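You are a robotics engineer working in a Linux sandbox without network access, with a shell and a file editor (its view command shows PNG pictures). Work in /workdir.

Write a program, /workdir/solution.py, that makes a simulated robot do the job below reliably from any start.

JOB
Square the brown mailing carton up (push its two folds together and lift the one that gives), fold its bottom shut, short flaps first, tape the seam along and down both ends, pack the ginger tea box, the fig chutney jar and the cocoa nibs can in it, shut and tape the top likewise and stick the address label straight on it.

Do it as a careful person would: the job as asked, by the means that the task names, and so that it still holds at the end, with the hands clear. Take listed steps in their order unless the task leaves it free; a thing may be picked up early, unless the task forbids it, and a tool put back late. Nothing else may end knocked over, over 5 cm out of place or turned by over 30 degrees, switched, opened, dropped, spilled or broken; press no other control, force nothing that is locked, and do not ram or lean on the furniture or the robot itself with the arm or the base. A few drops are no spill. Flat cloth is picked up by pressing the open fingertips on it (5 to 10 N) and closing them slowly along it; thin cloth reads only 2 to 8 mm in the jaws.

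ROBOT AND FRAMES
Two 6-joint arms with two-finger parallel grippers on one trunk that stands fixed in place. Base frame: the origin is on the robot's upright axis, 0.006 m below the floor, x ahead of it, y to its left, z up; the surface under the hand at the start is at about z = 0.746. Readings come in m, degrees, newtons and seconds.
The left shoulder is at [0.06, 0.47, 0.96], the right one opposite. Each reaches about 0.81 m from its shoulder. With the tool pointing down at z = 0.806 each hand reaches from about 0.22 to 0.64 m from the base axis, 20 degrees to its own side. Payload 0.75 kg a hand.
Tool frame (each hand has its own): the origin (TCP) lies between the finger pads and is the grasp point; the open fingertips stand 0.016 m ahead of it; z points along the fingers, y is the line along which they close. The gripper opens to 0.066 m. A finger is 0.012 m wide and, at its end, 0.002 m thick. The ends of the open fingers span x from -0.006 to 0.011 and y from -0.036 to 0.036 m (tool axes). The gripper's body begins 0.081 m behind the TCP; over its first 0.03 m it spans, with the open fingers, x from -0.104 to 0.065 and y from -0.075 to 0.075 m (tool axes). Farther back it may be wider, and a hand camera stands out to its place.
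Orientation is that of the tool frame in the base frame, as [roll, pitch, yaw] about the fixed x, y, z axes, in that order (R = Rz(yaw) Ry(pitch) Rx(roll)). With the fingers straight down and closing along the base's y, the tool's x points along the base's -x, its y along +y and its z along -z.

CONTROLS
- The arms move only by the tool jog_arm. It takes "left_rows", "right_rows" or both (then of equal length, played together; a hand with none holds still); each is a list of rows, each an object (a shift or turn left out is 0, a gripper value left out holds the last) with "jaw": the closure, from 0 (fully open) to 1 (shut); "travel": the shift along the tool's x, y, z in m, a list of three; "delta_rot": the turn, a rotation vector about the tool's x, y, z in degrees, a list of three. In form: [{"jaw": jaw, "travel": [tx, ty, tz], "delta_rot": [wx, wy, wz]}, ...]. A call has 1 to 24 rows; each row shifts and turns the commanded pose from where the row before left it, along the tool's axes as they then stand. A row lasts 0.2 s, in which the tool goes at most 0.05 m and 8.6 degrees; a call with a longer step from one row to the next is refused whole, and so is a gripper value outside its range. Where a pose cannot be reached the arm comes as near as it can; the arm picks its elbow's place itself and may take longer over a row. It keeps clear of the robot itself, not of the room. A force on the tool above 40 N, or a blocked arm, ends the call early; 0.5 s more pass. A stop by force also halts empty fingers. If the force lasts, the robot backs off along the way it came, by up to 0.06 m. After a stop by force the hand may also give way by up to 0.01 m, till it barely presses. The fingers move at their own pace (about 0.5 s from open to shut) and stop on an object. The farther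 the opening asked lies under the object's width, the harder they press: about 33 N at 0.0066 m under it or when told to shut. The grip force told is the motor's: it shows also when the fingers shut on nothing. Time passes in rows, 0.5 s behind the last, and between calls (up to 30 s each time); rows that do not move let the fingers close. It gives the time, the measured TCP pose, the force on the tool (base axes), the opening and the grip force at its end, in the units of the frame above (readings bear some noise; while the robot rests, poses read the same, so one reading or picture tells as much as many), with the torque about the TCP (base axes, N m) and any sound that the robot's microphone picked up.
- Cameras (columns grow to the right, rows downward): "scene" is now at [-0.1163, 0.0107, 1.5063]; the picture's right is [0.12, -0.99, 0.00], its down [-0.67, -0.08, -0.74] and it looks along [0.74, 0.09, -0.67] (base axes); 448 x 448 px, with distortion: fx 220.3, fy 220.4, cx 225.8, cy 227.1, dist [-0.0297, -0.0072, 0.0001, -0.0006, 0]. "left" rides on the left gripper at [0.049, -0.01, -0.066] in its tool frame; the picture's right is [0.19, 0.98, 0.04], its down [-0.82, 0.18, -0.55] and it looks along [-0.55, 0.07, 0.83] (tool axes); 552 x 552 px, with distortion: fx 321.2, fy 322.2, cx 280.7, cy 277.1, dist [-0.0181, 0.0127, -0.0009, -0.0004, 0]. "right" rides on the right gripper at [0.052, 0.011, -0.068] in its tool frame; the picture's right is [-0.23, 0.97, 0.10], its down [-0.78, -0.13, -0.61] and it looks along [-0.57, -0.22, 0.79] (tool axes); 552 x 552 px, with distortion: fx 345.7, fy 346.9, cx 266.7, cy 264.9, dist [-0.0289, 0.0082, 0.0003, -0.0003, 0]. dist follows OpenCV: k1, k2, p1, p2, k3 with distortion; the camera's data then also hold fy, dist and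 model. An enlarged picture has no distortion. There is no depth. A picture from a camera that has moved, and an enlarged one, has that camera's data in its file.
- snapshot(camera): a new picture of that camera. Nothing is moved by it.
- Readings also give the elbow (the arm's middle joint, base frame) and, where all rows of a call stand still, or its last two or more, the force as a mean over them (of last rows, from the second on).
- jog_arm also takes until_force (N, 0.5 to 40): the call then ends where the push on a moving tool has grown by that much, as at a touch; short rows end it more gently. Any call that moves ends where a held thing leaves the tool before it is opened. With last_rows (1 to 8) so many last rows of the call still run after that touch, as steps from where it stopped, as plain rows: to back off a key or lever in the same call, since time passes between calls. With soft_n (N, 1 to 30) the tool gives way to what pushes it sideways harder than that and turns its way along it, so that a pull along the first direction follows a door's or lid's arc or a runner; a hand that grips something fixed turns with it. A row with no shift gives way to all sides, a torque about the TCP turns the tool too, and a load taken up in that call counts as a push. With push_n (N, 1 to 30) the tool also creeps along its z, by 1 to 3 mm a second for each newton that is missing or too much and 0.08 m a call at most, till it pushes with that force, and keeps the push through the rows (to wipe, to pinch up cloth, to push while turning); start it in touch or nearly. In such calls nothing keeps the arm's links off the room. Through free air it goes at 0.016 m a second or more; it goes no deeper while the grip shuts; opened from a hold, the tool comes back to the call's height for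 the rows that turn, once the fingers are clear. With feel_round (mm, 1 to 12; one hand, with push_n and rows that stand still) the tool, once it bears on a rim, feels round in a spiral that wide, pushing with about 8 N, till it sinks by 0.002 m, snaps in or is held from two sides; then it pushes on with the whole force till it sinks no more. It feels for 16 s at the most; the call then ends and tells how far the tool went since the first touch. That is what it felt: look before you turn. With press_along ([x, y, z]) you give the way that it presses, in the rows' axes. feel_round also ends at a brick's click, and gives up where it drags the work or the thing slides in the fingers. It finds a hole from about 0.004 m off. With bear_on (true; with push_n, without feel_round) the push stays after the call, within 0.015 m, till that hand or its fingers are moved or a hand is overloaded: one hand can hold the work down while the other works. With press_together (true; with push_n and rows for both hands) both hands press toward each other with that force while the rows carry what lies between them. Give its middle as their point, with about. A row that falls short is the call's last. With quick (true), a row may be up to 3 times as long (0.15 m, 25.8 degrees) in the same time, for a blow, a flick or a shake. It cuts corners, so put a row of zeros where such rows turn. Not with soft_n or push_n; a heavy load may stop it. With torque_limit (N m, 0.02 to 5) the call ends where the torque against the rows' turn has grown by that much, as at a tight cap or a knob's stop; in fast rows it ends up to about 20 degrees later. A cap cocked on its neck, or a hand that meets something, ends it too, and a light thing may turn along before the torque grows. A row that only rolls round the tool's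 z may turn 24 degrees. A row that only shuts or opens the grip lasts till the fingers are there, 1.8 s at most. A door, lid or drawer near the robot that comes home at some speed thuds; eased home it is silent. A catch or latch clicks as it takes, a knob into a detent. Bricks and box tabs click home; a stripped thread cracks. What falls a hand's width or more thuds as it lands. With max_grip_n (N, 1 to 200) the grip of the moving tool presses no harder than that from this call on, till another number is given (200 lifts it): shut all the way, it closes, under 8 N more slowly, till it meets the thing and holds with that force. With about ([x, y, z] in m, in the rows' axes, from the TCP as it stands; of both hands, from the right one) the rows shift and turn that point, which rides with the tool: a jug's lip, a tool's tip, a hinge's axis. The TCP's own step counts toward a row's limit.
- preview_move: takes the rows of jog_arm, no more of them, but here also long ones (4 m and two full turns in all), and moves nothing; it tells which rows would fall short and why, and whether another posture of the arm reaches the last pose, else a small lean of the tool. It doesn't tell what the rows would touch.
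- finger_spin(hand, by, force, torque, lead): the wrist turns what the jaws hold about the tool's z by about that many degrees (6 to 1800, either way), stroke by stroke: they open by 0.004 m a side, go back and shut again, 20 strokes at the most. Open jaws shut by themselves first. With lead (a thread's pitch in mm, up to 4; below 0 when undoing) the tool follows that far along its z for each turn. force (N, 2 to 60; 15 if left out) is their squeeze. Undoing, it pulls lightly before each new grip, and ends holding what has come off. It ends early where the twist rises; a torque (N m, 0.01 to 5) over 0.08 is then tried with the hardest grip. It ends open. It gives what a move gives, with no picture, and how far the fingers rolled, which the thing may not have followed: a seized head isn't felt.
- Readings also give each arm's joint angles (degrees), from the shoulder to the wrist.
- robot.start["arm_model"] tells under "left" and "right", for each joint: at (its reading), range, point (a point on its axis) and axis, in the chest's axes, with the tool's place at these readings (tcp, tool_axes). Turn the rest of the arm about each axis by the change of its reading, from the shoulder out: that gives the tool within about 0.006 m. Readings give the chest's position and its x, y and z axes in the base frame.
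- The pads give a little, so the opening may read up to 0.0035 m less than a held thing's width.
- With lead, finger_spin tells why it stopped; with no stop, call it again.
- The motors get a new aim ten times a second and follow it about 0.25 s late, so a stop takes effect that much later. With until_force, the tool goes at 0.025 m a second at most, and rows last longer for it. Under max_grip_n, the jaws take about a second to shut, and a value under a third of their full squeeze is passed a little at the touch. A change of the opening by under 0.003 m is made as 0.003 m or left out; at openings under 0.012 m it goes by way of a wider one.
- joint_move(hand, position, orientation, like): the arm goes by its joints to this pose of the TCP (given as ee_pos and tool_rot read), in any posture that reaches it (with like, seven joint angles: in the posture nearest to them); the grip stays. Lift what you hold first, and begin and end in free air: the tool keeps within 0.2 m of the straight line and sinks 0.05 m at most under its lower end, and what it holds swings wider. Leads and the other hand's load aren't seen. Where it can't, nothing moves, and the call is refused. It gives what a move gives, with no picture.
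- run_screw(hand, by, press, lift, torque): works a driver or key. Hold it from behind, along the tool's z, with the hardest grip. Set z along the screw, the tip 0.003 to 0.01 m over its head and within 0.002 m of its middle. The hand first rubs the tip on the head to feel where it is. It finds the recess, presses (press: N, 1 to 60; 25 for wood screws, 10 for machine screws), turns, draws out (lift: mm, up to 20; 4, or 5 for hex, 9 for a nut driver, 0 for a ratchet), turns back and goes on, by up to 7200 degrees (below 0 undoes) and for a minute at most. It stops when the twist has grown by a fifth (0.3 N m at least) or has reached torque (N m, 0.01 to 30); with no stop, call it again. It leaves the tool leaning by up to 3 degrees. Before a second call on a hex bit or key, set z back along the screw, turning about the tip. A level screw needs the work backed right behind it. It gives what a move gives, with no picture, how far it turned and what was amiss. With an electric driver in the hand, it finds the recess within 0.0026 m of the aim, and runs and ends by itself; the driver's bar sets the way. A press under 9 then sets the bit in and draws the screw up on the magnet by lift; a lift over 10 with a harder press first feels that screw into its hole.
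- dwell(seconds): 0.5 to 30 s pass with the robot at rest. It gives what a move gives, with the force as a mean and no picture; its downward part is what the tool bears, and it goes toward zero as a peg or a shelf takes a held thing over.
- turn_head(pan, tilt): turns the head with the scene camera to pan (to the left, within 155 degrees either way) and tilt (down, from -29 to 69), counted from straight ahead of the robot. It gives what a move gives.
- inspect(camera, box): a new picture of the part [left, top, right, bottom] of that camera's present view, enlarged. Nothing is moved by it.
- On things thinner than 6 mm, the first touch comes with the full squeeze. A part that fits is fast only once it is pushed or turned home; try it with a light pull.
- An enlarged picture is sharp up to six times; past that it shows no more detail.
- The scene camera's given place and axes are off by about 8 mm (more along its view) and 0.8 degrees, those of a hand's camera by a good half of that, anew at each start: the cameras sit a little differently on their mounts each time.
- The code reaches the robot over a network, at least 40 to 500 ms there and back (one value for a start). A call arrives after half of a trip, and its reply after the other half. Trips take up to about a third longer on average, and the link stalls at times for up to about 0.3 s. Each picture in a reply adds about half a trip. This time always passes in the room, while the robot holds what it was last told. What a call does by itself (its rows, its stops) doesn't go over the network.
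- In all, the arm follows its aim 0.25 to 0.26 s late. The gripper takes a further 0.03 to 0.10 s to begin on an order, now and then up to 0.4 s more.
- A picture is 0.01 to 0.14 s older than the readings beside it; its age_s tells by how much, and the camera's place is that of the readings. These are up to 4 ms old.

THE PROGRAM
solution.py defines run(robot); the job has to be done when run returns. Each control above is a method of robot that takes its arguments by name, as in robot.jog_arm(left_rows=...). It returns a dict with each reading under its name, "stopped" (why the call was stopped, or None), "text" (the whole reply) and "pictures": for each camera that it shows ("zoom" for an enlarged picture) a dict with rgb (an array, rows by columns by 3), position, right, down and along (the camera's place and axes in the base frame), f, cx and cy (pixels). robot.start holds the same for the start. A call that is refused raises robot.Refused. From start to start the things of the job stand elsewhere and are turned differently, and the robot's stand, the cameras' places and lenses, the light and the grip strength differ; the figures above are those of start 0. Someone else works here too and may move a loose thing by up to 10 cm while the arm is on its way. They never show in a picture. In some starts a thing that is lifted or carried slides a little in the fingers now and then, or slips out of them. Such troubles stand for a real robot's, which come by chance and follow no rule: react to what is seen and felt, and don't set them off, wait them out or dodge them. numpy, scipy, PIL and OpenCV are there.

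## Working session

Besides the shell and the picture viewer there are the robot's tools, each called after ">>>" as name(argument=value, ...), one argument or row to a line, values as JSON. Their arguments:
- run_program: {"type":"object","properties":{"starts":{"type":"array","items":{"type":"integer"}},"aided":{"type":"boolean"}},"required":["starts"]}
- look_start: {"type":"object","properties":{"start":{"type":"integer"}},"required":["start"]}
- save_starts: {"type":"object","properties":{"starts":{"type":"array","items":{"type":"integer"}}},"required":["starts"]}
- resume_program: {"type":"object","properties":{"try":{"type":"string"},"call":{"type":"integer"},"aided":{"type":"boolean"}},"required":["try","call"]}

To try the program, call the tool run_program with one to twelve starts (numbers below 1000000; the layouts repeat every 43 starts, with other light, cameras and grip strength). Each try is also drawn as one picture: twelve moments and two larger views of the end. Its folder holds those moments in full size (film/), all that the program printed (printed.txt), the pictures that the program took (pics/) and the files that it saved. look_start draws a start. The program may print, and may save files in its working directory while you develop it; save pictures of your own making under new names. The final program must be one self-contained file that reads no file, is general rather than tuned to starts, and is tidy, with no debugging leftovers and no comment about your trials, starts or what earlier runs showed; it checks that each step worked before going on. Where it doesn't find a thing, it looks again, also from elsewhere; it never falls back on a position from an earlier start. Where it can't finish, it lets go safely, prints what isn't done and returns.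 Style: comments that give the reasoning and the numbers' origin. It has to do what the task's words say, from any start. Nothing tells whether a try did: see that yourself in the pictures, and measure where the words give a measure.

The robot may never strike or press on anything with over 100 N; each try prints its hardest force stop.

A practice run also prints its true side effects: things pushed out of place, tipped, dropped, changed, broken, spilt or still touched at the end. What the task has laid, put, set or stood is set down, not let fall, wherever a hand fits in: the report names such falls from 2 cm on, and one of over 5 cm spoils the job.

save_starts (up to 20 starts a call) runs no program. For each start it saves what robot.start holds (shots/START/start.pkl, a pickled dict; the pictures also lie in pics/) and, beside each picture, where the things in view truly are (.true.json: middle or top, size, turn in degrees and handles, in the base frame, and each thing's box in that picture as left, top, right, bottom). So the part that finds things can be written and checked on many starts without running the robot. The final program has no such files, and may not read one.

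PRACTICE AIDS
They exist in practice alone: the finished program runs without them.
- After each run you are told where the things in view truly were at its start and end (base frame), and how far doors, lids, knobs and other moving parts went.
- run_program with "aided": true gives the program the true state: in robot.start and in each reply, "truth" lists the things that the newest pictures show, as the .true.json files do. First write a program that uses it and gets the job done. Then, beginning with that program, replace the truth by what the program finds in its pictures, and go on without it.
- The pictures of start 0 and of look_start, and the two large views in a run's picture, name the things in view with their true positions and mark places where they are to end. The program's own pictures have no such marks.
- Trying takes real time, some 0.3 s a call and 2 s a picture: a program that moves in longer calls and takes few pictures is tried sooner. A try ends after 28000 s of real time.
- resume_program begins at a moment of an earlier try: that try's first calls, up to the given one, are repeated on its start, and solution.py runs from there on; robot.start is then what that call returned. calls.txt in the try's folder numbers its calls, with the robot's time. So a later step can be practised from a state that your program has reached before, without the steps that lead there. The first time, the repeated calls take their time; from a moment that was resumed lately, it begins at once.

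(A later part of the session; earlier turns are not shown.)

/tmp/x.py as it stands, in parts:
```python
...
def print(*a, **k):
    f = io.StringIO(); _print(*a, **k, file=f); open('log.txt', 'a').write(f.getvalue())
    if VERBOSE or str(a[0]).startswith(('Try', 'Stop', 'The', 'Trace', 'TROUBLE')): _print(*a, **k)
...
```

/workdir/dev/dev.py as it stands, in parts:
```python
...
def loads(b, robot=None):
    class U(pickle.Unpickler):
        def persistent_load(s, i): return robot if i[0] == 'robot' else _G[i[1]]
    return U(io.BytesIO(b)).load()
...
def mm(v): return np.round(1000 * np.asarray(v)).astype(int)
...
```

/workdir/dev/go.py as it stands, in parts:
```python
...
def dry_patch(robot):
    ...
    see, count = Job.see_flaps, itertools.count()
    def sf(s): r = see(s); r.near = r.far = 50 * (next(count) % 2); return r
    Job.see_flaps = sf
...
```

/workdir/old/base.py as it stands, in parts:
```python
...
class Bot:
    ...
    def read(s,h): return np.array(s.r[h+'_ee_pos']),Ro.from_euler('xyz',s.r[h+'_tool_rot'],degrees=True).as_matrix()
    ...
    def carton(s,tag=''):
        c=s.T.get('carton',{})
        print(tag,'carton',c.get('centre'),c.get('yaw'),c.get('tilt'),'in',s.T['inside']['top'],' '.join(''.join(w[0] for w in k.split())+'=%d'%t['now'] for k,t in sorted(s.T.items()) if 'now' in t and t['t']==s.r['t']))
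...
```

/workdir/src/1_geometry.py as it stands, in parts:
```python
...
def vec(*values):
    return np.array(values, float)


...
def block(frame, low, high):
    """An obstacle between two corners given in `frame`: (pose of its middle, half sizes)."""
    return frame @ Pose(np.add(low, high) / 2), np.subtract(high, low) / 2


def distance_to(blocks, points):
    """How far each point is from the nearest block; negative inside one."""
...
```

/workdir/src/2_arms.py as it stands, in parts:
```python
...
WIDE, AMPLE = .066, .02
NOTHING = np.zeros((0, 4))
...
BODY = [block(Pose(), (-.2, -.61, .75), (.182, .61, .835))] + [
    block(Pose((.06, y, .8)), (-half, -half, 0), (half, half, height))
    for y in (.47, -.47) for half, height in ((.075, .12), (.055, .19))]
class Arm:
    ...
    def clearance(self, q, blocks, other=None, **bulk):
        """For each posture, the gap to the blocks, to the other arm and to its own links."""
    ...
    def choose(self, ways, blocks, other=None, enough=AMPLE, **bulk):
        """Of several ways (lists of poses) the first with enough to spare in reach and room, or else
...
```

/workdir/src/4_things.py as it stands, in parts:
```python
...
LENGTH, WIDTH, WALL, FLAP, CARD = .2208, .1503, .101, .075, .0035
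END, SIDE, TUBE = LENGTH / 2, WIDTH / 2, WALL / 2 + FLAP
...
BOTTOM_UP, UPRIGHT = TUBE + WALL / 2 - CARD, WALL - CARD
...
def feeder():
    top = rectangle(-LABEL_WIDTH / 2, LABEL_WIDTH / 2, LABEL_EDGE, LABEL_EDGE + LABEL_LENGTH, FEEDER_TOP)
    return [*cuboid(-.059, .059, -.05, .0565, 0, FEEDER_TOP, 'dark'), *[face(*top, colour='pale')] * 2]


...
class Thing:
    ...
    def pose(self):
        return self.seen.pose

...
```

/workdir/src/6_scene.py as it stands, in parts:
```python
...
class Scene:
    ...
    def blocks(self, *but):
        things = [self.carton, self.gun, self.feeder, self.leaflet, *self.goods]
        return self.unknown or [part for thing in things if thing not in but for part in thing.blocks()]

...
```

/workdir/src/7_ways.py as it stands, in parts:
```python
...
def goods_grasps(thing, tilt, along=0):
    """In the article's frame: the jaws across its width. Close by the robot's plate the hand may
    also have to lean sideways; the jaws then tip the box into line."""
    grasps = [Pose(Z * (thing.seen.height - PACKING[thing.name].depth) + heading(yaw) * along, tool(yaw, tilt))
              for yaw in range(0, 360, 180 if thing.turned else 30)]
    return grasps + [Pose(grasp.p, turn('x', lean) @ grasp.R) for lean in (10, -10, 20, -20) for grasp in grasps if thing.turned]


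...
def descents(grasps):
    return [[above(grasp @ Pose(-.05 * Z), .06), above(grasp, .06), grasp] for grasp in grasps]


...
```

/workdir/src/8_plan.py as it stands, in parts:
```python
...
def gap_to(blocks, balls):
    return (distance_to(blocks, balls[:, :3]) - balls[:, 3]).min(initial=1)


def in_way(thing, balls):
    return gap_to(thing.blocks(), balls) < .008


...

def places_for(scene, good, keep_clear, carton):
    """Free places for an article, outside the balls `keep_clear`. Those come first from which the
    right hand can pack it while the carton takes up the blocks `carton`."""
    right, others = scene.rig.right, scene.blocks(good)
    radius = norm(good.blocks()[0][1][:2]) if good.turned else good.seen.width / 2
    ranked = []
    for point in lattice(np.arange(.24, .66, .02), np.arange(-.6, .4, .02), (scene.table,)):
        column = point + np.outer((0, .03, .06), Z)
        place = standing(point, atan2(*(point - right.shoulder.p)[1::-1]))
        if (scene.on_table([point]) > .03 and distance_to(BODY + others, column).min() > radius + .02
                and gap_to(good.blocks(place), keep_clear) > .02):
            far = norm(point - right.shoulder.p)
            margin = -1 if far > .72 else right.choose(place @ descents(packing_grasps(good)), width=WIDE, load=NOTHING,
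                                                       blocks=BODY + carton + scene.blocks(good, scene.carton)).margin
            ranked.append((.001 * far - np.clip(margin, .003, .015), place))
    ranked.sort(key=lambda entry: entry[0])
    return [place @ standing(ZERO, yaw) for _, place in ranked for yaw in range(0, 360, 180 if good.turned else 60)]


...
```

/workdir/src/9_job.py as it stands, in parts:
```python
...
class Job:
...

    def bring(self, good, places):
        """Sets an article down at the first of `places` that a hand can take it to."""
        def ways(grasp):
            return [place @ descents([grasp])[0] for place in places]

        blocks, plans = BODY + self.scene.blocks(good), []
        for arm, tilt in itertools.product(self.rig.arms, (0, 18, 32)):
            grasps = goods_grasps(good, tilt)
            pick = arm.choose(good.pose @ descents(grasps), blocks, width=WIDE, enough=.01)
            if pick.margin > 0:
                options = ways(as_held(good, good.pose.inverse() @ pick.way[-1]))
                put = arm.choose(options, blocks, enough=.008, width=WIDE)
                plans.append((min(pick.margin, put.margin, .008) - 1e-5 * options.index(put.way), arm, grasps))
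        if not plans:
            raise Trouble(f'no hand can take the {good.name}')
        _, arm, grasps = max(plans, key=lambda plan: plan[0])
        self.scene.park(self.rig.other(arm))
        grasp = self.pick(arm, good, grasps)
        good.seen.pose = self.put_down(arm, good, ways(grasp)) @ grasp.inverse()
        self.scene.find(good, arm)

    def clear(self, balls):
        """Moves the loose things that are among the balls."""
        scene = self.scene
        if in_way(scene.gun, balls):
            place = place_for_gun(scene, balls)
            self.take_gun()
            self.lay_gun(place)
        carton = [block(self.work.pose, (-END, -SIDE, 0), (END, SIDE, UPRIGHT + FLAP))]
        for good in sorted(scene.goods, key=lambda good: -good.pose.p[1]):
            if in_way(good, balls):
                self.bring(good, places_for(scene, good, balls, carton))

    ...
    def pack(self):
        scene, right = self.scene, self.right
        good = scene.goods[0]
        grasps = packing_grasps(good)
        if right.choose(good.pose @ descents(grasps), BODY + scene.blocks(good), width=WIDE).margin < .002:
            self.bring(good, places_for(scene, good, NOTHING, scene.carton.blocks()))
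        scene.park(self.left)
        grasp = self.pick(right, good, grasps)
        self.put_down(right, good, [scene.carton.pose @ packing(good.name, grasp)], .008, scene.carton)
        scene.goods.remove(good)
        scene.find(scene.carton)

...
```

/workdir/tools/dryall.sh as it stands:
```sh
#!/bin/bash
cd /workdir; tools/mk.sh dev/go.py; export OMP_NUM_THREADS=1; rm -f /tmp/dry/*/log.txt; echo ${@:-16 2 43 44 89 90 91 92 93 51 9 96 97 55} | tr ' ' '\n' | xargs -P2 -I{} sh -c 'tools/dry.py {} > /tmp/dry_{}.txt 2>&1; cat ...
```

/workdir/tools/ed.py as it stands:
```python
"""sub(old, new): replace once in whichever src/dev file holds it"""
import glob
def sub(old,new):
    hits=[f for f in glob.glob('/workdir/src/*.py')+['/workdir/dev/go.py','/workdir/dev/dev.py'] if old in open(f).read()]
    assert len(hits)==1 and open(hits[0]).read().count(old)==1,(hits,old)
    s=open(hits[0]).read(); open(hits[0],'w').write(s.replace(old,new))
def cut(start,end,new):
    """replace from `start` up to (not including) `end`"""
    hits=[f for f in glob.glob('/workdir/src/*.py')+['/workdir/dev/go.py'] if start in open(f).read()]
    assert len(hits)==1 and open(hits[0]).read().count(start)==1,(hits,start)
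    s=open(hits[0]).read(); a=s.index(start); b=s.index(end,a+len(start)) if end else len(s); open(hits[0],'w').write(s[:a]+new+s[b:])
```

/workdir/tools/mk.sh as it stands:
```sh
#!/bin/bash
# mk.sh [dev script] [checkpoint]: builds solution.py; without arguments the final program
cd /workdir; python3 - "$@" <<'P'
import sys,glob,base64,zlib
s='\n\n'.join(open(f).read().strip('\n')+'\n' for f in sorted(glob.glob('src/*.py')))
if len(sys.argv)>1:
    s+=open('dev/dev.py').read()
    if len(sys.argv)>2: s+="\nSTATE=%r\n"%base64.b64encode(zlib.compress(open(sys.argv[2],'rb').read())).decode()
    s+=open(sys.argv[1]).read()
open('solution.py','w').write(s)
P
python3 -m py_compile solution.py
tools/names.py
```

```bash
cd /workdir && python3 - <<'P'
import sys; sys.path.insert(0,'tools')
from ed import *
sub("50 * (next(count) % 2)","50 * bool(next(count) % 3)")
P
grep -v "true tilt" /tmp/dry/55/log.txt | cut -c1-150 | grep -v "look.*carton" | tail -22; ls /tmp/dry/55/ck07*; cat > /tmp/t.py <<'P'
import sys,glob; sys.path.insert(0,'/workdir/tools'); import lab; from lab import *
import os
job,n,T,k=loads(open(max(glob.glob('/tmp/dry/55/ck07*'),key=os.path.getmtime),'rb').read()); sc=job.scene
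for t in (sc.carton,sc.feeder,*sc.goods): print(t.name,np.round(t.pose.p,3),round(t.pose.yaw))
g=sc.goods[0]
for a in job.rig.arms:
  for tilt in (0,18,32,45):
    c=a.choose(g.pose@descents(goods_grasps(g,tilt)),BODY+sc.blocks(g),width=WIDE); print(a.side,tilt,mm(c.margin),why(a,c.way,BODY+sc.blocks(g),width=WIDE),[mm(a.clearance(c.path,b,width=WIDE).min()) for b in (BODY,sc.carton.blocks(),sc.feeder.blocks(),sc.goods[1].blocks(),sc.goods[2].blocks())])
P
python3 /tmp/t.py
```

```text
  26 enter left 0.010 #0 [ -60.   47.   53.   27.   96. -121.] ['bring', 'put_down']
  spot (0.324 -0.241 -90) 0.012 [] 0s
  34 enter left 0.012 #0 [ -62.   52.   53.  165.  -53. -145.] ['make_room', 'enter_carton']
== 2 stand it up n=46 t=145
== 3 fold the bottom shut n=54 t=174
== 4 tape the bottom n=74 t=239
  84 gauge: roller moved [0 0 0] lean 36 | true centre [190 280 151] handle [294 267 240] roller [396 -27 -89] wall [73 -8]
  91 rolled [104  10 152] deeper 0 centre [303 318 170] handle [390 314 262] roller [ 464  -10 -112] wall [73 -8]
  93 rolled [ 65   3 189] deeper 0 
  94 rolled [ 30   2 188] deeper 0 
  95 enter left 0.010 #2 [-44.  52.  47. -68.  61.  27.] ['lay_strip', 'enter_carton']
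  98 rolled [ -6   2 187] deeper 0 
  99 rolled [-40   2 186] deeper 0 
  100 rolled [-76   1 185] deeper 0 
  101 rolled [-111    1  183] deeper 0 
  104 rolled [-104    5  153] deeper 0 centre [694 225 115] handle [776 231 208] roller [ 573  -22 -109] wall [73 -8]
  106 rolled [-105    4  129] deeper 0 centre [684 234 116] handle [766 240 209] roller [ 575  -22 -108] wall [73 -8]
== 5 lay the carton down n=115 t=363
== 6 set it upright n=122 t=388
== 7 pack the ginger tea box n=129 t=407
TROUBLE n=129 pack bring: no hand can take the ginger tea box
Stopped in 7 pack the ginger tea box
/tmp/dry/55/ck07_121.pkl
/tmp/dry/55/ck07_123.pkl
/tmp/dry/55/ck07_129.pkl
carton [ 0.365 -0.215  0.734] -76
label feeder [ 0.569 -0.067  0.734] -88
ginger tea box [0.46  0.06  0.734] 53
cocoa nibs can [ 0.56  -0.22   0.734] 27
fig chutney jar [0.4   0.1   0.734] 59
left 0 -11 bend-1 span 0.587@0 joint4 left 0@0 q5 73@2 leap 8 clear -0.011@2 [np.int64(55), np.int64(43), np.int64(27), np.int64(73), np.int64(-11)]
left 18 -11 bend+1 span 0.578@0 joint2 left 13@2 q5 70@2 leap 7 clear -0.011@2 [np.int64(56), np.int64(77), np.int64(35), np.int64(80), np.int64(-11)]
left 32 -10 bend+1 span 0.575@0 joint2 left 10@2 q5 72@2 leap 7 clear -0.010@2 [np.int64(57), np.int64(80), np.int64(42), np.int64(80), np.int64(-10)]
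left 45 -10 bend-1 span 0.576@0 joint2 left 7@2 q5 77@2 leap 6 clear -0.010@2 [np.int64(58), np.int64(76), np.int64(45), np.int64(76), np.int64(-10)]
right 0 -80 bend-1 span 0.606@0 joint2 left -7@2 q5 91@2 leap 5 clear 0.011@2 [np.int64(47), np.int64(12), np.int64(11), np.int64(61), np.int64(16)]
right 18 -11 bend+1 span 0.606@1 joint2 left -3@1 q5 67@2 leap 19 clear -0.006@2 [np.int64(54), np.int64(18), np.int64(10), np.int64(101), np.int64(-6)]
right 32 -9 bend+1 span 0.562@1 joint2 left 11@2 q5 38@2 leap 9 clear -0.009@2 [np.int64(56), np.int64(3), np.int64(-9), np.int64(149), np.int64(-1)]
right 45 -14 bend-1 span 0.524@2 joint4 left -3@1 q5 10@2 leap 11 clear -0.014@2 [np.int64(58), np.int64(-3), np.int64(7), np.int64(149), np.int64(-14)]
```

```bash
cd /workdir && python3 - <<'P'
import sys; sys.path.insert(0,'tools')
from ed import *
cut('    def bring(self, good, places):','        for arm, tilt in itertools','''    def bring(self, good, keep_clear=NOTHING):
        """Takes an article to a free place outside the balls `keep_clear`."""
        def ways(grasp):
            return [place @ descents([grasp])[0] for place in places]

        # The jaws span the box one way only, so whatever stands at its sides has to go first.
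        sides = np.array([(*good.pose @ vec(0, y, .05), .016) for y in (-.036, .036)])
        for other in self.scene.goods:
            if good.turned and other is not good and in_way(other, sides):
                self.bring(other, np.vstack([keep_clear, sides]))
        places = places_for(self.scene, good, keep_clear, self.work.pose)
        blocks, plans = BODY + self.scene.blocks(good), []
''')
sub('''        carton = [block(self.work.pose, (-END, -SIDE, 0), (END, SIDE, UPRIGHT + FLAP))]
''','')
sub("self.bring(good, places_for(scene, good, balls, carton))","self.bring(good, balls)")
sub("self.bring(good, places_for(scene, good, NOTHING, scene.carton.blocks()))","self.bring(good)")
cut("def places_for(","    radius = ",'''def places_for(scene, good, keep_clear, work):
    """Free places for an article, outside the balls `keep_clear` and a finger's room from the other
    goods. Those come first from which the right hand can pack it into a carton at `work`."""
    right, others = scene.rig.right, scene.blocks(good)
    goods = [part for other in scene.goods if other is not good for part in other.blocks()]
    carton = [block(work, (-END, -SIDE, 0), (END, SIDE, UPRIGHT + FLAP))]
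''')
sub('''                and gap_to(good.blocks(place), keep_clear) > .02):''','''                and distance_to(goods, column).min() > radius + .04 and gap_to(good.blocks(place), keep_clear) > .02):''')
P
timeout 570 tools/dryall.sh
```

```text
== dry 2: 256 calls, 11 pics, sim 828 s, cpu 12 s
== dry 16: 258 calls, 11 pics, sim 853 s, cpu 14 s
== dry 43: 278 calls, 11 pics, sim 890 s, cpu 16 s
== dry 44: 273 calls, 11 pics, sim 887 s, cpu 14 s
== dry 90: 267 calls, 11 pics, sim 886 s, cpu 13 s
== dry 89: 284 calls, 11 pics, sim 896 s, cpu 15 s
== dry 91: 260 calls, 11 pics, sim 843 s, cpu 12 s
== dry 92: 249 calls, 11 pics, sim 780 s, cpu 11 s
== dry 93: 254 calls, 11 pics, sim 827 s, cpu 12 s
== dry 51: 256 calls, 11 pics, sim 801 s, cpu 12 s
== dry 96: 275 calls, 11 pics, sim 897 s, cpu 14 s
== dry 9: 285 calls, 11 pics, sim 902 s, cpu 15 s
== dry 55: 254 calls, 11 pics, sim 811 s, cpu 14 s
== dry 97: 281 calls, 11 pics, sim 904 s, cpu 15 s
```

>>> run_program(
  starts=[0,1,2,3,4,5],
  aided=true,
)

```text
start 0: the program ran to its end; ended at 552 s after 250 calls; force stops 0; side effects: none; picture: runs/083_start0/film.png
truly, at the start (base frame, m): brown mailing carton middle [0.482, -0.117, 0.747], turned -112.0 degrees; ginger tea box middle [0.352, 0.154, 0.776], turned -26.0 degrees; brown mailing carton inside top [0.44, -0.101, 0.824], turned -112.0 degrees; fig chutney jar middle [0.478, 0.081, 0.779], turned -93.0 degrees; cocoa nibs can middle [0.447, 0.244, 0.783], turned -76.0 degrees; address label middle [0.584, 0.161, 0.821], turned -112.0 degrees; brown mailing carton front bottom flap middle [0.399, -0.084, 0.747], turned to 0.0 degrees (shut 90.0, open 0.0); brown mailing carton left bottom flap middle [0.416, -0.053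, 0.754], turned to 0.0 degrees (shut 90.0, open 0.0); brown mailing carton back bottom flap middle [0.343, -0.223, 0.757], turned to 0.0 degrees (shut 90.0, open 0.0); label feeder middle [0.608, 0.151, 0.783], turned -112.0 degrees; brown mailing carton left wall middle [0.495, -0.085, 0.754], turned to 2.0 degrees (shut 90.0, open 0.0); brown mailing carton back wall middle [0.426, -0.256, 0.757], turned to 178.0 degrees (shut 90.0, open 0.0); brown mailing carton left top flap middle [0.574, -0.116, 0.754], turned to 0.0 degrees (shut 90.0, open 0.0); brown mailing carton front top flap middle [0.564, -0.15, 0.747], turned to 0.0 degrees (shut 90.0, open 0.0); brown mailing carton back top flap middle [0.508, -0.289, 0.757], turned to 0.0 degrees (shut 90.0, open 0.0)
truly, at the end (base frame, m): brown mailing carton middle [0.362, 0.029, 0.747], turned -82.0 degrees; ginger tea box middle [0.335, 0.319, 0.776], turned 71.0 degrees; brown mailing carton inside top [0.317, 0.023, 0.824], turned -82.0 degrees; fig chutney jar middle [0.552, 0.28, 0.779], turned 53.0 degrees; cocoa nibs can middle [0.447, 0.244, 0.783], turned -76.0 degrees; address label middle [0.584, 0.161, 0.821], turned -112.0 degrees; red tape gun middle [0.425, -0.625, 0.775], turned 36.0 degrees
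truly, parts that move: brown mailing carton front bottom flap turns from 90 (shut) to 0 (open) degrees: 0 at the start, 0 to 0.5 on the way, 0 at the end; brown mailing carton left bottom flap turns from 90 (shut) to 0 (open) degrees: 0 at the start, 0 to 0.3 on the way, 0.3 at the end; brown mailing carton back bottom flap turns from 90 (shut) to 0 (open) degrees: 0 at the start, 0 to 0.1 on the way, 0.1 at the end; brown mailing carton left wall turns from 90 (shut) to 0 (open) degrees: 2 at the start, 2 to 58.3 on the way, 2 at the end; brown mailing carton back wall turns from 90 (shut) to 0 (open) degrees: 178 at the start, 121.7 to 178 on the way, 178 at the end; brown mailing carton left top flap turns from 90 (shut) to 0 (open) degrees: 0 at the start, 0 to 0 on the way, -0 at the end; brown mailing carton front top flap turns from 90 (shut) to 0 (open) degrees: 0 at the start, 0 to 0.5 on the way, 0.4 at the end; brown mailing carton back top flap turns from 90 (shut) to 0 (open) degrees: 0 at the start, 0 to 0.1 on the way, 0.1 at the end
TROUBLE n=153 square_up expect find: the carton is not to be seen as it should be
Trying again, as the carton is not to be seen as it should be.
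TROUBLE n=201 square_up expect find: the carton is not to be seen as it should be
Trying again, as the carton is not to be seen as it should be.
TROUBLE n=250 square_up expect find: the carton is not to be seen as it should be
Stopped in 1 square the carton up

start 1: the program ran to its end; ended at 1090 s after 411 calls; force stops 5, the hardest at 40 N; side effects: parcel back top is still touched; picture: runs/083_start1/film.png
truly, at the start (base frame, m): brown mailing carton middle [0.405, -0.277, 0.744], turned -91.0 degrees; ginger tea box middle [0.296, 0.013, 0.774], turned -72.0 degrees; brown mailing carton inside top [0.36, -0.277, 0.821], turned -91.0 degrees; fig chutney jar middle [0.393, -0.051, 0.775], turned -123.0 degrees; cocoa nibs can middle [0.431, 0.079, 0.78], turned -90.0 degrees; address label middle [0.521, -0.009, 0.817], turned -107.0 degrees; label feeder middle [0.546, -0.017, 0.78], turned -107.0 degrees; brown mailing carton back bottom flap middle [0.314, -0.426, 0.753], turned to 0.3 degrees (shut 90.0, open 0.0); brown mailing carton back wall middle [0.403, -0.427, 0.753], turned to 178.0 degrees (shut 90.0, open 0.0); brown mailing carton front bottom flap middle [0.316, -0.276, 0.744], turned to 0.0 degrees (shut 90.0, open 0.0); brown mailing carton left bottom flap middle [0.32, -0.241, 0.751], turned to 0.0 degrees (shut 90.0, open 0.0); brown mailing carton left wall middle [0.405, -0.242, 0.751], turned to 2.0 degrees (shut 90.0, open 0.0); brown mailing carton back top flap middle [0.492, -0.428, 0.753], turned to 0.0 degrees (shut 90.0, open 0.0); brown mailing carton front top flap middle [0.494, -0.278, 0.744], turned to 0.0 degrees (shut 90.0, open 0.0); brown mailing carton left top flap middle [0.49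, -0.243, 0.751], turned to 0.0 degrees (shut 90.0, open 0.0); red tape gun middle [0.358, -0.644, 0.771], turned -59.0 degrees
truly, at the end (base frame, m): brown mailing carton middle [0.457, 0.165, 0.795], turned -65.0 degrees; ginger tea box middle [0.4, 0.046, 0.781], turned 21.0 degrees; brown mailing carton inside top [0.387, 0.132, 0.75], turned -65.0 degrees; fig chutney jar middle [0.338, 0.124, 0.78], turned 25.0 degrees; cocoa nibs can middle [0.384, 0.208, 0.776], turned 21.0 degrees; address label middle [0.521, -0.009, 0.817], turned -107.0 degrees; brown mailing carton right top flap middle [0.419, 0.064, 0.842], turned to 89.7 degrees (shut 90.0, open 0.0); brown mailing carton right wall middle [0.435, 0.03, 0.795], turned to 89.3 degrees (shut 90.0, open 0.0); brown mailing carton front top flap middle [0.422, 0.148, 0.845], turned to 90.0 degrees (shut 90.0, open 0.0); brown mailing carton back top flap middle [0.353, 0.114, 0.845], turned to 90.1 degrees (shut 90.0, open 0.0); label feeder middle [0.546, -0.017, 0.78], turned -107.0 degrees; brown mailing carton back wall middle [0.318, 0.098, 0.795], turned to 90.7 degrees (shut 90.0, open 0.0); brown mailing carton front bottom flap middle [0.422, 0.149, 0.744], turned to 90.0 degrees (shut 90.0, open 0.0); brown mailing carton left top flap middle [0.356, 0.198, 0.842], turned to 89.7 degrees (shut 90.0, open 0.0); brown mailing carton left bottom flap middle [0.356, 0.198, 0.748], turned to 89.7 degrees (shut 90.0, open 0.0); brown mailing carton left wall middle [0.339, 0.232, 0.795], turned to 89.3 degrees (shut 90.0, open 0.0)
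truly, parts that move: brown mailing carton back bottom flap turns from 90 (shut) to 0 (open) degrees: 0.3 at the start, 0.3 to 90.3 on the way, 90 at the end; brown mailing carton back wall turns from 90 (shut) to 0 (open) degrees: 178 at the start, 45 to 178 on the way, 90.7 at the end; brown mailing carton front bottom flap turns from 90 (shut) to 0 (open) degrees: 0 at the start, 0 to 90.3 on the way, 90 at the end; brown mailing carton left bottom flap turns from 90 (shut) to 0 (open) degrees: 0 at the start, 0 to 94.3 on the way, 89.7 at the end; brown mailing carton left wall turns from 90 (shut) to 0 (open) degrees: 2 at the start, 2 to 135 on the way, 89.3 at the end; brown mailing carton back top flap turns from 90 (shut) to 0 (open) degrees: 0 at the start, -0.9 to 90.3 on the way, 90.1 at the end; brown mailing carton front top flap turns from 90 (shut) to 0 (open) degrees: 0 at the start, 0 to 90.3 on the way, 90 at the end; brown mailing carton left top flap turns from 90 (shut) to 0 (open) degrees: 0 at the start, -2.7 to 94.5 on the way, 89.7 at the end
TROUBLE n=184 tape lay_strip roll_tape: the tape does not stick
Trying again, as the tape does not stick.
TROUBLE n=391 label take_label park travel travel _logged_play play: a move was stopped: stopped in row 3 (left hand): the force on the tool passed its limit at 40 N (the readings are from after the stop); the commanded pose is now the measured one
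Trying again, as a move was stopped: stopped in row 3 (left hand): the force on the tool passed its limit at 40 N (the readings are from after the stop); the commanded pose is now the measured one.
TROUBLE n=401 label take_label trace _logged_play play: a move was stopped: stopped in row 9 (left hand): the force on the tool passed its limit at 40 N (the readings are from after the stop); the commanded pose is now the measured one
Trying again, as a move was stopped: stopped in row 9 (left hand): the force on the tool passed its limit at 40 N (the readings are from after the stop); the commanded pose is now the measured one.
TROUBLE n=411 label take_label trace _logged_play play: a move was stopped: stopped in row 4 (left hand): the force on the tool passed its limit at 40 N (the readings are from after the stop); the commanded pose is now the measured one
Stopped in 12 stick the label on

start 2: the program ran to its end; ended at 1203 s after 415 calls; force stops 0; side effects: none; picture: runs/083_start2/film.png
truly, at the start (base frame, m): ginger tea box middle [0.279, 0.022, 0.778], turned 71.0 degrees; brown mailing carton inside top [0.269, -0.286, 0.825], turned -88.0 degrees; fig chutney jar middle [0.354, -0.038, 0.78], turned -92.0 degrees; cocoa nibs can middle [0.392, 0.022, 0.782], turned -105.0 degrees; address label middle [0.505, 0.017, 0.822], turned -119.0 degrees; brown mailing carton back wall middle [0.317, -0.435, 0.758], turned to 178.0 degrees (shut 90.0, open 0.0); brown mailing carton back top flap middle [0.406, -0.433, 0.758], turned to 0.0 degrees (shut 90.0, open 0.0); brown mailing carton back bottom flap middle [0.229, -0.437, 0.758], turned to 0.0 degrees (shut 90.0, open 0.0); brown mailing carton front top flap middle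 [0.402, -0.283, 0.749], turned to 0.0 degrees (shut 90.0, open 0.0); brown mailing carton left wall middle [0.312, -0.25, 0.755], turned to 2.0 degrees (shut 90.0, open 0.0); brown mailing carton left top flap middle [0.397, -0.248, 0.755], turned to 0.0 degrees (shut 90.0, open 0.0); carton leaflet middle [0.634, -0.341, 0.88], turned -104.0 degrees; brown mailing carton left bottom flap middle [0.227, -0.252, 0.755], turned to 0.0 degrees (shut 90.0, open 0.0); red tape gun middle [0.235, -0.655, 0.776], turned -14.0 degrees
truly, at the end (base frame, m): brown mailing carton middle [0.431, -0.194, 0.799], turned -77.0 degrees; address label middle [0.34, -0.217, 0.852], turned -166.0 degrees; red tape gun middle [0.244, -0.653, 0.776], turned -14.0 degrees; brown mailing carton right top flap middle [0.373, -0.283, 0.846], turned to 89.9 degrees (shut 90.0, open 0.0); brown mailing carton right wall middle [0.381, -0.32, 0.799], turned to 89.9 degrees (shut 90.0, open 0.0)
truly, parts that move: brown mailing carton back wall turns from 90 (shut) to 0 (open) degrees: 178 at the start, 45 to 178 on the way, 90.1 at the end; brown mailing carton back top flap turns from 90 (shut) to 0 (open) degrees: 0 at the start, -0.1 to 90.3 on the way, 90.2 at the end; brown mailing carton back bottom flap turns from 90 (shut) to 0 (open) degrees: 0 at the start, 0 to 90.3 on the way, 90 at the end; brown mailing carton front top flap turns from 90 (shut) to 0 (open) degrees: 0 at the start, -0.1 to 90.3 on the way, 90.2 at the end; brown mailing carton left wall turns from 90 (shut) to 0 (open) degrees: 2 at the start, 2 to 135 on the way, 89.9 at the end; brown mailing carton left top flap turns from 90 (shut) to 0 (open) degrees: 0 at the start, 0 to 91.3 on the way, 89.9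 at the end; brown mailing carton left bottom flap turns from 90 (shut) to 0 (open) degrees: 0 at the start, 0 to 95.5 on the way, 89.7 at the end; brown mailing carton front bottom flap turns from 90 (shut) to 0 (open) degrees: 0 at the start, 0 to 90.3 on the way, 90 at the end
TROUBLE n=190 tape lay_strip roll_tape: the tape does not stick
Trying again, as the tape does not stick.
The end

start 3: the program ran to its end; ended at 627 s after 263 calls; force stops 0; side effects: none; picture: runs/083_start3/film.png
truly, at the start (base frame, m): brown mailing carton middle [0.411, -0.128, 0.746], turned -84.0 degrees; ginger tea box middle [0.304, 0.188, 0.773], turned -94.0 degrees; brown mailing carton inside top [0.367, -0.133, 0.823], turned -84.0 degrees; fig chutney jar middle [0.39, 0.102, 0.777], turned -91.0 degrees; cocoa nibs can middle [0.382, 0.24, 0.78], turned -103.0 degrees; address label middle [0.525, 0.162, 0.819], turned -98.0 degrees; label feeder middle [0.551, 0.158, 0.782], turned -98.0 degrees; brown mailing carton left bottom flap middle [0.323, -0.102, 0.752], turned to 0.0 degrees (shut 90.0, open 0.0); brown mailing carton front bottom flap middle [0.323, -0.138, 0.746], turned to 0.0 degrees (shut 90.0, open 0.0); brown mailing carton left wall middle [0.407, -0.093, 0.752], turned to 2.0 degrees (shut 90.0, open 0.0); brown mailing carton back bottom flap middle [0.339, -0.287, 0.755], turned to 0.0 degrees (shut 90.0, open 0.0); brown mailing carton left top flap middle [0.492, -0.084, 0.752], turned to 0.0 degrees (shut 90.0, open 0.0); brown mailing carton back wall middle [0.427, -0.277, 0.755], turned to 178.0 degrees (shut 90.0, open 0.0); brown mailing carton front top flap middle [0.499, -0.118, 0.746], turned to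 0.0 degrees (shut 90.0, open 0.0); brown mailing carton back top flap middle [0.516, -0.267, 0.755], turned to 0.0 degrees (shut 90.0, open 0.0)
truly, at the end (base frame, m): brown mailing carton middle [0.289, 0.121, 0.781], turned -70.0 degrees; ginger tea box middle [0.263, 0.241, 0.773], turned -105.0 degrees; brown mailing carton inside top [0.255, 0.083, 0.854], turned -70.0 degrees; fig chutney jar middle [0.247, -0.481, 0.777], turned -5.0 degrees; cocoa nibs can middle [0.47, 0.252, 0.78], turned -105.0 degrees; address label middle [0.525, 0.162, 0.819], turned -98.0 degrees; brown mailing carton left top flap middle [0.341, 0.224, 0.888], turned to 0.0 degrees (shut 90.0, open 0.0); brown mailing carton left wall middle [0.262, 0.195, 0.888], turned to 87.6 degrees (shut 90.0, open 0.0); brown mailing carton left bottom flap middle [0.23, 0.146, 0.875], turned to 89.8 degrees (shut 90.0, open 0.0); brown mailing carton back top flap middle [0.391, 0.101, 0.924], turned to 1.2 degrees (shut 90.0, open 0.0); brown mailing carton back wall middle [0.307, 0.07, 0.924], turned to 92.4 degrees (shut 90.0, open 0.0); brown mailing carton front top flap middle [0.372, 0.151, 0.782], turned to 1.3 degrees (shut 90.0, open 0.0); brown mailing carton back bottom flap middle [0.256, 0.064, 0.888], turned to 90.1 degrees (shut 90.0, open 0.0); red tape gun middle [0.522, -0.512, 0.773], turned 21.0 degrees
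truly, parts that move: brown mailing carton left bottom flap turns from 90 (shut) to 0 (open) degrees: 0 at the start, 0 to 100.9 on the way, 89.8 at the end; brown mailing carton front bottom flap turns from 90 (shut) to 0 (open) degrees: 0 at the start, 0 to 90.3 on the way, 90.1 at the end; brown mailing carton left wall turns from 90 (shut) to 0 (open) degrees: 2 at the start, 2 to 135 on the way, 87.6 at the end; brown mailing carton back bottom flap turns from 90 (shut) to 0 (open) degrees: 0 at the start, 0 to 90.3 on the way, 90.1 at the end; brown mailing carton left top flap turns from 90 (shut) to 0 (open) degrees: 0 at the start, 0 to 0 on the way, 0 at the end; brown mailing carton back wall turns from 90 (shut) to 0 (open) degrees: 178 at the start, 45 to 178 on the way, 92.4 at the end; brown mailing carton front top flap turns from 90 (shut) to 0 (open) degrees: 0 at the start, 0 to 7.1 on the way, 1.3 at the end; brown mailing carton back top flap turns from 90 (shut) to 0 (open) degrees: 0 at the start, -1.7 to 1.2 on the way, 1.2 at the end
TROUBLE n=82 square_up make_room clear bring pick grip: the jaws did not close on the cocoa nibs can
Trying again, as the jaws did not close on the cocoa nibs can.
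TROUBLE n=238 tape find: the carton is not to be seen as it should be
Trying again, as the carton is not to be seen as it should be.
TROUBLE n=256 tape settle roll enter: the left hand has no room or no reach for its way
Trying again, as the left hand has no room or no reach for its way.
TROUBLE n=263 tape settle roll enter: the left hand has no room or no reach for its way
Stopped in 4 tape the bottom

start 4: the program ran to its end; ended at 809 s after 275 calls; force stops 0; side effects: parcel back bottom is still touched; parcel front bottom is still touched; parcel gun is still touched; picture: runs/083_start4/film.png
truly, at the start (base frame, m): brown mailing carton middle [0.481, -0.216, 0.746], turned -104.0 degrees; ginger tea box middle [0.374, 0.075, 0.774], turned -54.0 degrees; brown mailing carton inside top [0.438, -0.205, 0.822], turned -104.0 degrees; fig chutney jar middle [0.465, 0.042, 0.777], turned -108.0 degrees; cocoa nibs can middle [0.458, 0.189, 0.782], turned -136.0 degrees; address label middle [0.607, 0.073, 0.819], turned -76.0 degrees; brown mailing carton left bottom flap middle [0.407, -0.162, 0.752], turned to 0.0 degrees (shut 90.0, open 0.0); brown mailing carton front bottom flap middle [0.395, -0.195, 0.746], turned to 0.0 degrees (shut 90.0, open 0.0); brown mailing carton back bottom flap middle [0.359, -0.34, 0.755], turned to 0.0 degrees (shut 90.0, open 0.0); brown mailing carton left wall middle [0.49, -0.182, 0.752], turned to 2.0 degrees (shut 90.0, open 0.0); brown mailing carton back wall middle [0.445, -0.362, 0.755], turned to 178.0 degrees (shut 90.0, open 0.0); label feeder middle [0.632, 0.079, 0.781], turned -76.0 degrees; brown mailing carton left top flap middle [0.572, -0.203, 0.752], turned to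 0.0 degrees (shut 90.0, open 0.0); brown mailing carton front top flap middle [0.568, -0.238, 0.746], turned to 0.0 degrees (shut 90.0, open 0.0); brown mailing carton back top flap middle [0.531, -0.383, 0.755], turned to 0.0 degrees (shut 90.0, open 0.0)
truly, at the end (base frame, m): brown mailing carton middle [0.32, -0.218, 0.87], turned -72.0 degrees; ginger tea box middle [0.603, -0.595, 0.774], turned 166.0 degrees; brown mailing carton inside top [0.393, -0.194, 0.915], turned -72.0 degrees; fig chutney jar middle [0.356, 0.243, 0.777], turned 49.0 degrees; cocoa nibs can middle [0.458, 0.189, 0.782], turned -136.0 degrees; address label middle [0.607, 0.073, 0.819], turned -76.0 degrees; brown mailing carton left bottom flap middle [0.37, -0.124, 0.917], turned to 90.0 degrees (shut 90.0, open 0.0); brown mailing carton left wall middle [0.358, -0.088, 0.87], turned to 89.9 degrees (shut 90.0, open 0.0); brown mailing carton front bottom flap middle [0.357, -0.206, 0.921], turned to 90.3 degrees (shut 90.0, open 0.0); brown mailing carton back bottom flap middle [0.43, -0.182, 0.921], turned to 90.3 degrees (shut 90.0, open 0.0); red tape gun middle [0.444, -0.325, 1.025], turned -49.0 degrees; brown mailing carton back wall middle [0.466, -0.169, 0.87], turned to 90.1 degrees (shut 90.0, open 0.0); brown mailing carton right bottom flap middle [0.417, -0.264, 0.917], turned to 90.0 degrees (shut 90.0, open 0.0); brown mailing carton left top flap middle [0.358, -0.088, 0.785], turned to 1.2 degrees (shut 90.0, open 0.0); brown mailing carton front top flap middle [0.321, -0.218, 0.781], turned to 0.9 degrees (shut 90.0, open 0.0); brown mailing carton right wall middle [0.429, -0.3, 0.87], turned to 89.9 degrees (shut 90.0, open 0.0)
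truly, parts that move: brown mailing carton left bottom flap turns from 90 (shut) to 0 (open) degrees: 0 at the start, 0 to 94 on the way, 90 at the end; brown mailing carton front bottom flap turns from 90 (shut) to 0 (open) degrees: 0 at the start, 0 to 90.3 on the way, 90.3 at the end; brown mailing carton back bottom flap turns from 90 (shut) to 0 (open) degrees: 0 at the start, 0 to 90.3 on the way, 90.3 at the end; brown mailing carton left wall turns from 90 (shut) to 0 (open) degrees: 2 at the start, 2 to 135 on the way, 89.9 at the end; brown mailing carton back wall turns from 90 (shut) to 0 (open) degrees: 178 at the start, 45 to 178 on the way, 90.1 at the end; brown mailing carton left top flap turns from 90 (shut) to 0 (open) degrees: 0 at the start, 0 to 2.9 on the way, 1.2 at the end; brown mailing carton front top flap turns from 90 (shut) to 0 (open) degrees: 0 at the start, 0 to 9 on the way, 0.9 at the end; brown mailing carton back top flap turns from 90 (shut) to 0 (open) degrees: 0 at the start, -1.3 to 2.4 on the way, 0.6 at the end
TROUBLE n=146 fold: the carton has slid away from under the fingers
Trying again, as the carton has slid away from under the fingers.
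TROUBLE n=196 tape lay_strip roll_tape: the tape does not stick
Trying again, as the tape does not stick.
TROUBLE n=236 tape lay_strip roll_tape: the tape does not stick
Trying again, as the tape does not stick.
TROUBLE n=275 tape lay_strip roll_tape: the tape does not stick
Stopped in 4 tape the bottom

start 5: the program ran to its end; ended at 1362 s after 483 calls; force stops 5, the hardest at 42 N; side effects: parcel front top is still touched; picture: runs/083_start5/film.png
truly, at the start (base frame, m): brown mailing carton middle [0.368, -0.337, 0.74], turned -85.0 degrees; ginger tea box middle [0.266, -0.007, 0.77], turned -122.0 degrees; brown mailing carton inside top [0.324, -0.341, 0.817], turned -85.0 degrees; fig chutney jar middle [0.413, -0.09, 0.772], turned -102.0 degrees; cocoa nibs can middle [0.365, 0.008, 0.776], turned -103.0 degrees; address label middle [0.52, -0.029, 0.814], turned -84.0 degrees; brown mailing carton back wall middle [0.382, -0.486, 0.75], turned to 178.0 degrees (shut 90.0, open 0.0); brown mailing carton left wall middle [0.365, -0.302, 0.747], turned to 2.0 degrees (shut 90.0, open 0.0); brown mailing carton back bottom flap middle [0.293, -0.494, 0.75], turned to 0.0 degrees (shut 90.0, open 0.0); brown mailing carton front bottom flap middle [0.28, -0.345, 0.74], turned to 0.0 degrees (shut 90.0, open 0.0); brown mailing carton left bottom flap middle [0.281, -0.309, 0.747], turned to 0.0 degrees (shut 90.0, open 0.0); brown mailing carton back top flap middle [0.47, -0.478, 0.75], turned to 0.0 degrees (shut 90.0, open 0.0); brown mailing carton front top flap middle [0.457, -0.329, 0.74], turned to 0.0 degrees (shut 90.0, open 0.0); brown mailing carton left top flap middle [0.45, -0.294, 0.747], turned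 to 0.0 degrees (shut 90.0, open 0.0); carton leaflet middle [0.675, -0.358, 0.871], turned -95.0 degrees
truly, at the end (base frame, m): brown mailing carton middle [0.482, -0.167, 0.814], turned -67.0 degrees; address label middle [0.52, -0.029, 0.814], turned -84.0 degrees; brown mailing carton left top flap middle [0.378, -0.132, 0.849], turned to 89.7 degrees (shut 90.0, open 0.0); brown mailing carton front top flap middle [0.44, -0.185, 0.858], turned to 90.0 degrees (shut 90.0, open 0.0); brown mailing carton left wall middle [0.369, -0.095, 0.802], turned to 88.9 degrees (shut 90.0, open 0.0); brown mailing carton back top flap middle [0.371, -0.217, 0.846], turned to 90.0 degrees (shut 90.0, open 0.0); brown mailing carton right top flap middle [0.434, -0.269, 0.848], turned to 89.7 degrees (shut 90.0, open 0.0); brown mailing carton back wall middle [0.343, -0.228, 0.79], turned to 91.1 degrees (shut 90.0, open 0.0); label feeder middle [0.546, -0.026, 0.776], turned -84.0 degrees; brown mailing carton right wall middle [0.456, -0.301, 0.802], turned to 88.9 degrees (shut 90.0, open 0.0); red tape gun middle [0.339, -0.753, 0.768], turned -66.0 degrees; carton leaflet middle [0.675, -0.359, 0.871], turned -94.0 degrees
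truly, parts that move: brown mailing carton back wall turns from 90 (shut) to 0 (open) degrees: 178 at the start, 45 to 178 on the way, 91.1 at the end; brown mailing carton left wall turns from 90 (shut) to 0 (open) degrees: 2 at the start, 2 to 135 on the way, 88.9 at the end; brown mailing carton back bottom flap turns from 90 (shut) to 0 (open) degrees: 0 at the start, 0 to 90.3 on the way, 89.9 at the end; brown mailing carton front bottom flap turns from 90 (shut) to 0 (open) degrees: 0 at the start, 0 to 90.3 on the way, 89.9 at the end; brown mailing carton left bottom flap turns from 90 (shut) to 0 (open) degrees: 0 at the start, 0 to 97.2 on the way, 89.7 at the end; brown mailing carton back top flap turns from 90 (shut) to 0 (open) degrees: 0 at the start, -0.3 to 90.3 on the way, 90 at the end; brown mailing carton front top flap turns from 90 (shut) to 0 (open) degrees: 0 at the start, 0 to 90.3 on the way, 90 at the end; brown mailing carton left top flap turns from 90 (shut) to 0 (open) degrees: 0 at the start, 0 to 96.6 on the way, 89.7 at the end
TROUBLE n=79 square_up make_room clear lay_gun put_down trace _logged_play play: a move was stopped: stopped in row 16 (right hand): the force on the tool passed its limit at 42 N (the readings are from after the stop); the commanded pose is now the measured one
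Trying again, as a move was stopped: stopped in row 16 (right hand): the force on the tool passed its limit at 42 N (the readings are from after the stop); the commanded pose is now the measured one.
TROUBLE n=392 tape lay_strip roll_tape: the tape does not stick
Trying again, as the tape does not stick.
TROUBLE n=473 tape lay_gun find park travel travel _logged_play play: a move was stopped: stopped in row 2 (left hand): the force on the tool passed its limit at 40 N (the readings are from after the stop); the commanded pose is now the measured one
Trying again, as a move was stopped: stopped in row 2 (left hand): the force on the tool passed its limit at 40 N (the readings are from after the stop); the commanded pose is now the measured one.
TROUBLE n=483 tape settle roll enter travel travel _logged_play play: a move was stopped: stopped in row 7 (left hand): the force on the tool passed its limit at 40 N (the readings are from after the stop); the commanded pose is now the measured one
Stopped in 11 tape the top
```

```bash
cd /workdir; for s in 1 2 3 4 5; do echo "--- $s"; grep -E "gauge|rolled|^== (4|11)|TROUBLE.*tape|snap" runs/083_start$s/log.txt | grep -v "deeper 0 $" | grep -v "enter" | sed -e 's/centre \[[^]]*\] //' -e 's/   */ /g' | cut -c1-125 | head -24; done
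```

```text
--- 1
== 4 tape the bottom n=163 t=434
 173 gauge: roller moved [0 0 3] lean 36 | true handle [1 5 6] roller [204 -71 183] wall [-106 -5]
 184 rolled [109 4 136] deeper None handle [7 3 6] roller [132 8 135] wall [-106 -5]
TROUBLE n=184 tape lay_strip roll_tape: the tape does not stick
 211 gauge: roller moved [1 0 2] lean 37 | true handle [0 6 6] roller [197 -70 185] wall [-106 -6]
 222 rolled [108 2 136] deeper 10 handle [6 3 6] roller [130 6 137] wall [-106 -6]
 TXT 233 heard: snap, rip
 233 rolled [-112 1 185] deeper 2 
 236 rolled [-133 0 147] deeper 0 handle [ 9 4 -2] roller [-124 -8 145] wall [-106 -7]
 238 rolled [-132 0 125] deeper 0 handle [ 9 4 -2] roller [-123 -7 124] wall [-106 -7]
 TXT 239 heard: snap
 240 rolled [-136 0 133] deeper 0 handle [ 7 6 -1] roller [-133 -7 127] wall [-105 -8]
== 11 tape the top n=346 t=929
 356 gauge: roller moved [ 5 0 -9] lean 38 | true handle [-1 6 8] roller [188 -66 182] wall [-107 -7]
 TXT 362 heard: snap, rip
 363 rolled [118 -1 62] deeper 0 handle [4 5 6] roller [130 -11 62] wall [-107 -7]
 376 rolled [-127 -3 76] deeper 0 handle [ 7 5 -2] roller [-123 -16 73] wall [-105 -7]
 TXT 377 heard: rip, snap, rip
 378 rolled [-126 -3 52] deeper 0 handle [ 7 5 -3] roller [-122 -18 50] wall [-105 -7]
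 TXT 379 heard: snap
 380 rolled [-120 1 60] deeper 0 handle [ 4 11 -1] roller [-134 -16 48] wall [-105 -7]
--- 2
== 4 tape the bottom n=153 t=442
 164 gauge: roller moved [ 12 0 -12] lean 39 | true handle [ 4 -2 -11] roller [170 -21 173] wall [-117 0]
 171 rolled [120 7 136] deeper 0 handle [ 1 -5 -9] roller [117 12 135] wall [-117 -1]
 TXT 183 heard: rip, snap
 184 rolled [-129 1 149] deeper 0 handle [-1 -4 -4] roller [-133 -2 148] wall [-117 -1]
 190 rolled [-118 10 154] deeper None handle [-3 -1 -5] roller [-133 -1 145] wall [-117 -1]
TROUBLE n=190 tape lay_strip roll_tape: the tape does not stick
 215 gauge: roller moved [12 0 -7] lean 38 | true handle [ 3 -3 -11] roller [171 -33 175] wall [-117 -3]
 222 rolled [119 5 138] deeper 0 handle [ 0 -5 -8] roller [118 11 139] wall [-117 -3]
 235 rolled [-128 -1 150] deeper 0 handle [-2 -3 -4] roller [-134 -3 148] wall [-117 -3]
 TXT 236 heard: snap
 237 rolled [-123 6 151] deeper 0 handle [-2 -2 -6] roller [-132 -6 147] wall [-117 -3]
== 11 tape the top n=347 t=988
 358 gauge: roller moved [10 0 -4] lean 37 | true handle [ 3 -3 -8] roller [177 -17 175] wall [-117 -1]
 TXT 364 heard: snap, rip
 365 rolled [115 4 59] deeper 0 handle [ 0 -5 -6] roller [117 10 60] wall [-117 -1]
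 TXT 377 heard: snap
 378 rolled [-119 2 76] deeper 0 handle [ 0 -1 -1] roller [-130 3 62] wall [-117 -1]
 380 rolled [-116 2 52] deeper 0 handle [-1 2 -2] roller [-129 1 37] wall [-117 -1]
 TXT 381 heard: rip, snap
 382 rolled [-123 7 61] deeper 0 handle [ 1 0 -2] roller [-147 8 47] wall [-117 -1]
--- 3
== 4 tape the bottom n=169 t=442
 181 gauge: roller moved [ 1 0 -10] lean 39 | true handle [ 3 6 -14] roller [193 -24 183] wall [-109 5]
 188 rolled [117 5 138] deeper 0 handle [ 5 1 -12] roller [126 11 135] wall [-109 5]
 201 rolled [-128 -1 147] deeper 0 handle [ 7 -1 -8] roller [-124 -5 142] wall [-109 1]
 203 rolled [-127 -1 124] deeper 0 handle [ 6 -2 -8] roller [-125 -7 119] wall [-109 1]
 TXT 204 heard: snap
 205 rolled [-120 1 133] deeper 0 handle [ 5 6 -10] roller [-141 -5 116] wall [-108 1]
TROUBLE n=238 tape find: the carton is not to be seen as it should be
--- 4
== 4 tape the bottom n=164 t=479
 185 gauge: roller moved [2 0 3] lean 36 | true handle [ 3 1 -5] roller [186 -95 183] wall [-113 -5]
 196 rolled [105 5 136] deeper None handle [ 6 -4 1] roller [121 24 136] wall [-113 -5]
TROUBLE n=196 tape lay_strip roll_tape: the tape does not stick
 225 gauge: roller moved [ 1 0 -3] lean 37 | true handle [ 4 0 -3] roller [189 -92 183] wall [-113 -3]
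 236 rolled [108 4 136] deeper None handle [ 7 -5 3] roller [121 21 134] wall [-113 -3]
TROUBLE n=236 tape lay_strip roll_tape: the tape does not stick
 264 gauge: roller moved [ 2 0 -2] lean 37 | true handle [ 4 0 -3] roller [194 -87 182] wall [-113 -7]
 275 rolled [107 5 136] deeper None handle [ 7 -5 3] roller [122 23 135] wall [-113 -7]
TROUBLE n=275 tape lay_strip roll_tape: the tape does not stick
--- 5
== 4 tape the bottom n=223 t=602
 239 gauge: roller moved [-3 0 -4] lean 37 | true handle [ 3 -1 -4] roller [183 -8 190] wall [-114 -1]
 249 rolled [117 2 137] deeper 0 handle [ 1 -4 -3] roller [122 0 138] wall [-114 -1]
 262 rolled [-125 0 148] deeper 0 handle [ 0 -2 -2] roller [-129 -10 145] wall [-113 -1]
 264 rolled [-124 -1 123] deeper 0 handle [ 0 -1 -2] roller [-130 -11 118] wall [-113 -1]
 TXT 265 heard: snap
 266 rolled [-120 2 133] deeper 0 handle [ 1 6 -3] roller [-148 -12 118] wall [-113 -1]
== 11 tape the top n=362 t=1011
 378 gauge: roller moved [0 0 0] lean 36 | true handle [ -5 -1 -22] roller [173 63 197] wall [-114 0]
 392 rolled [112 -3 61] deeper None handle [ -3 -5 -26] roller [122 49 67] wall [-114 0]
TROUBLE n=392 tape lay_strip roll_tape: the tape does not stick
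 434 gauge: roller moved [-4 0 -5] lean 38 | true handle [ 3 -1 -5] roller [181 6 192] wall [-115 -3]
 TXT 443 heard: snap, rip
 444 rolled [117 -1 61] deeper 0 handle [ 2 -3 -3] roller [121 2 61] wall [-115 -3]
 457 rolled [-128 0 78] deeper 0 handle [ 0 -1 -3] roller [-132 -7 75] wall [-115 -3]
 TXT 458 heard: snap
 459 rolled [-123 11 76] deeper 0 handle [ 11 -11 -7] roller [-130 -14 53] wall [-115 -3]
TROUBLE n=473 tape lay_gun find park travel travel _logged_play play: a move was stopped: stopped in row 2 (left hand): the f
```

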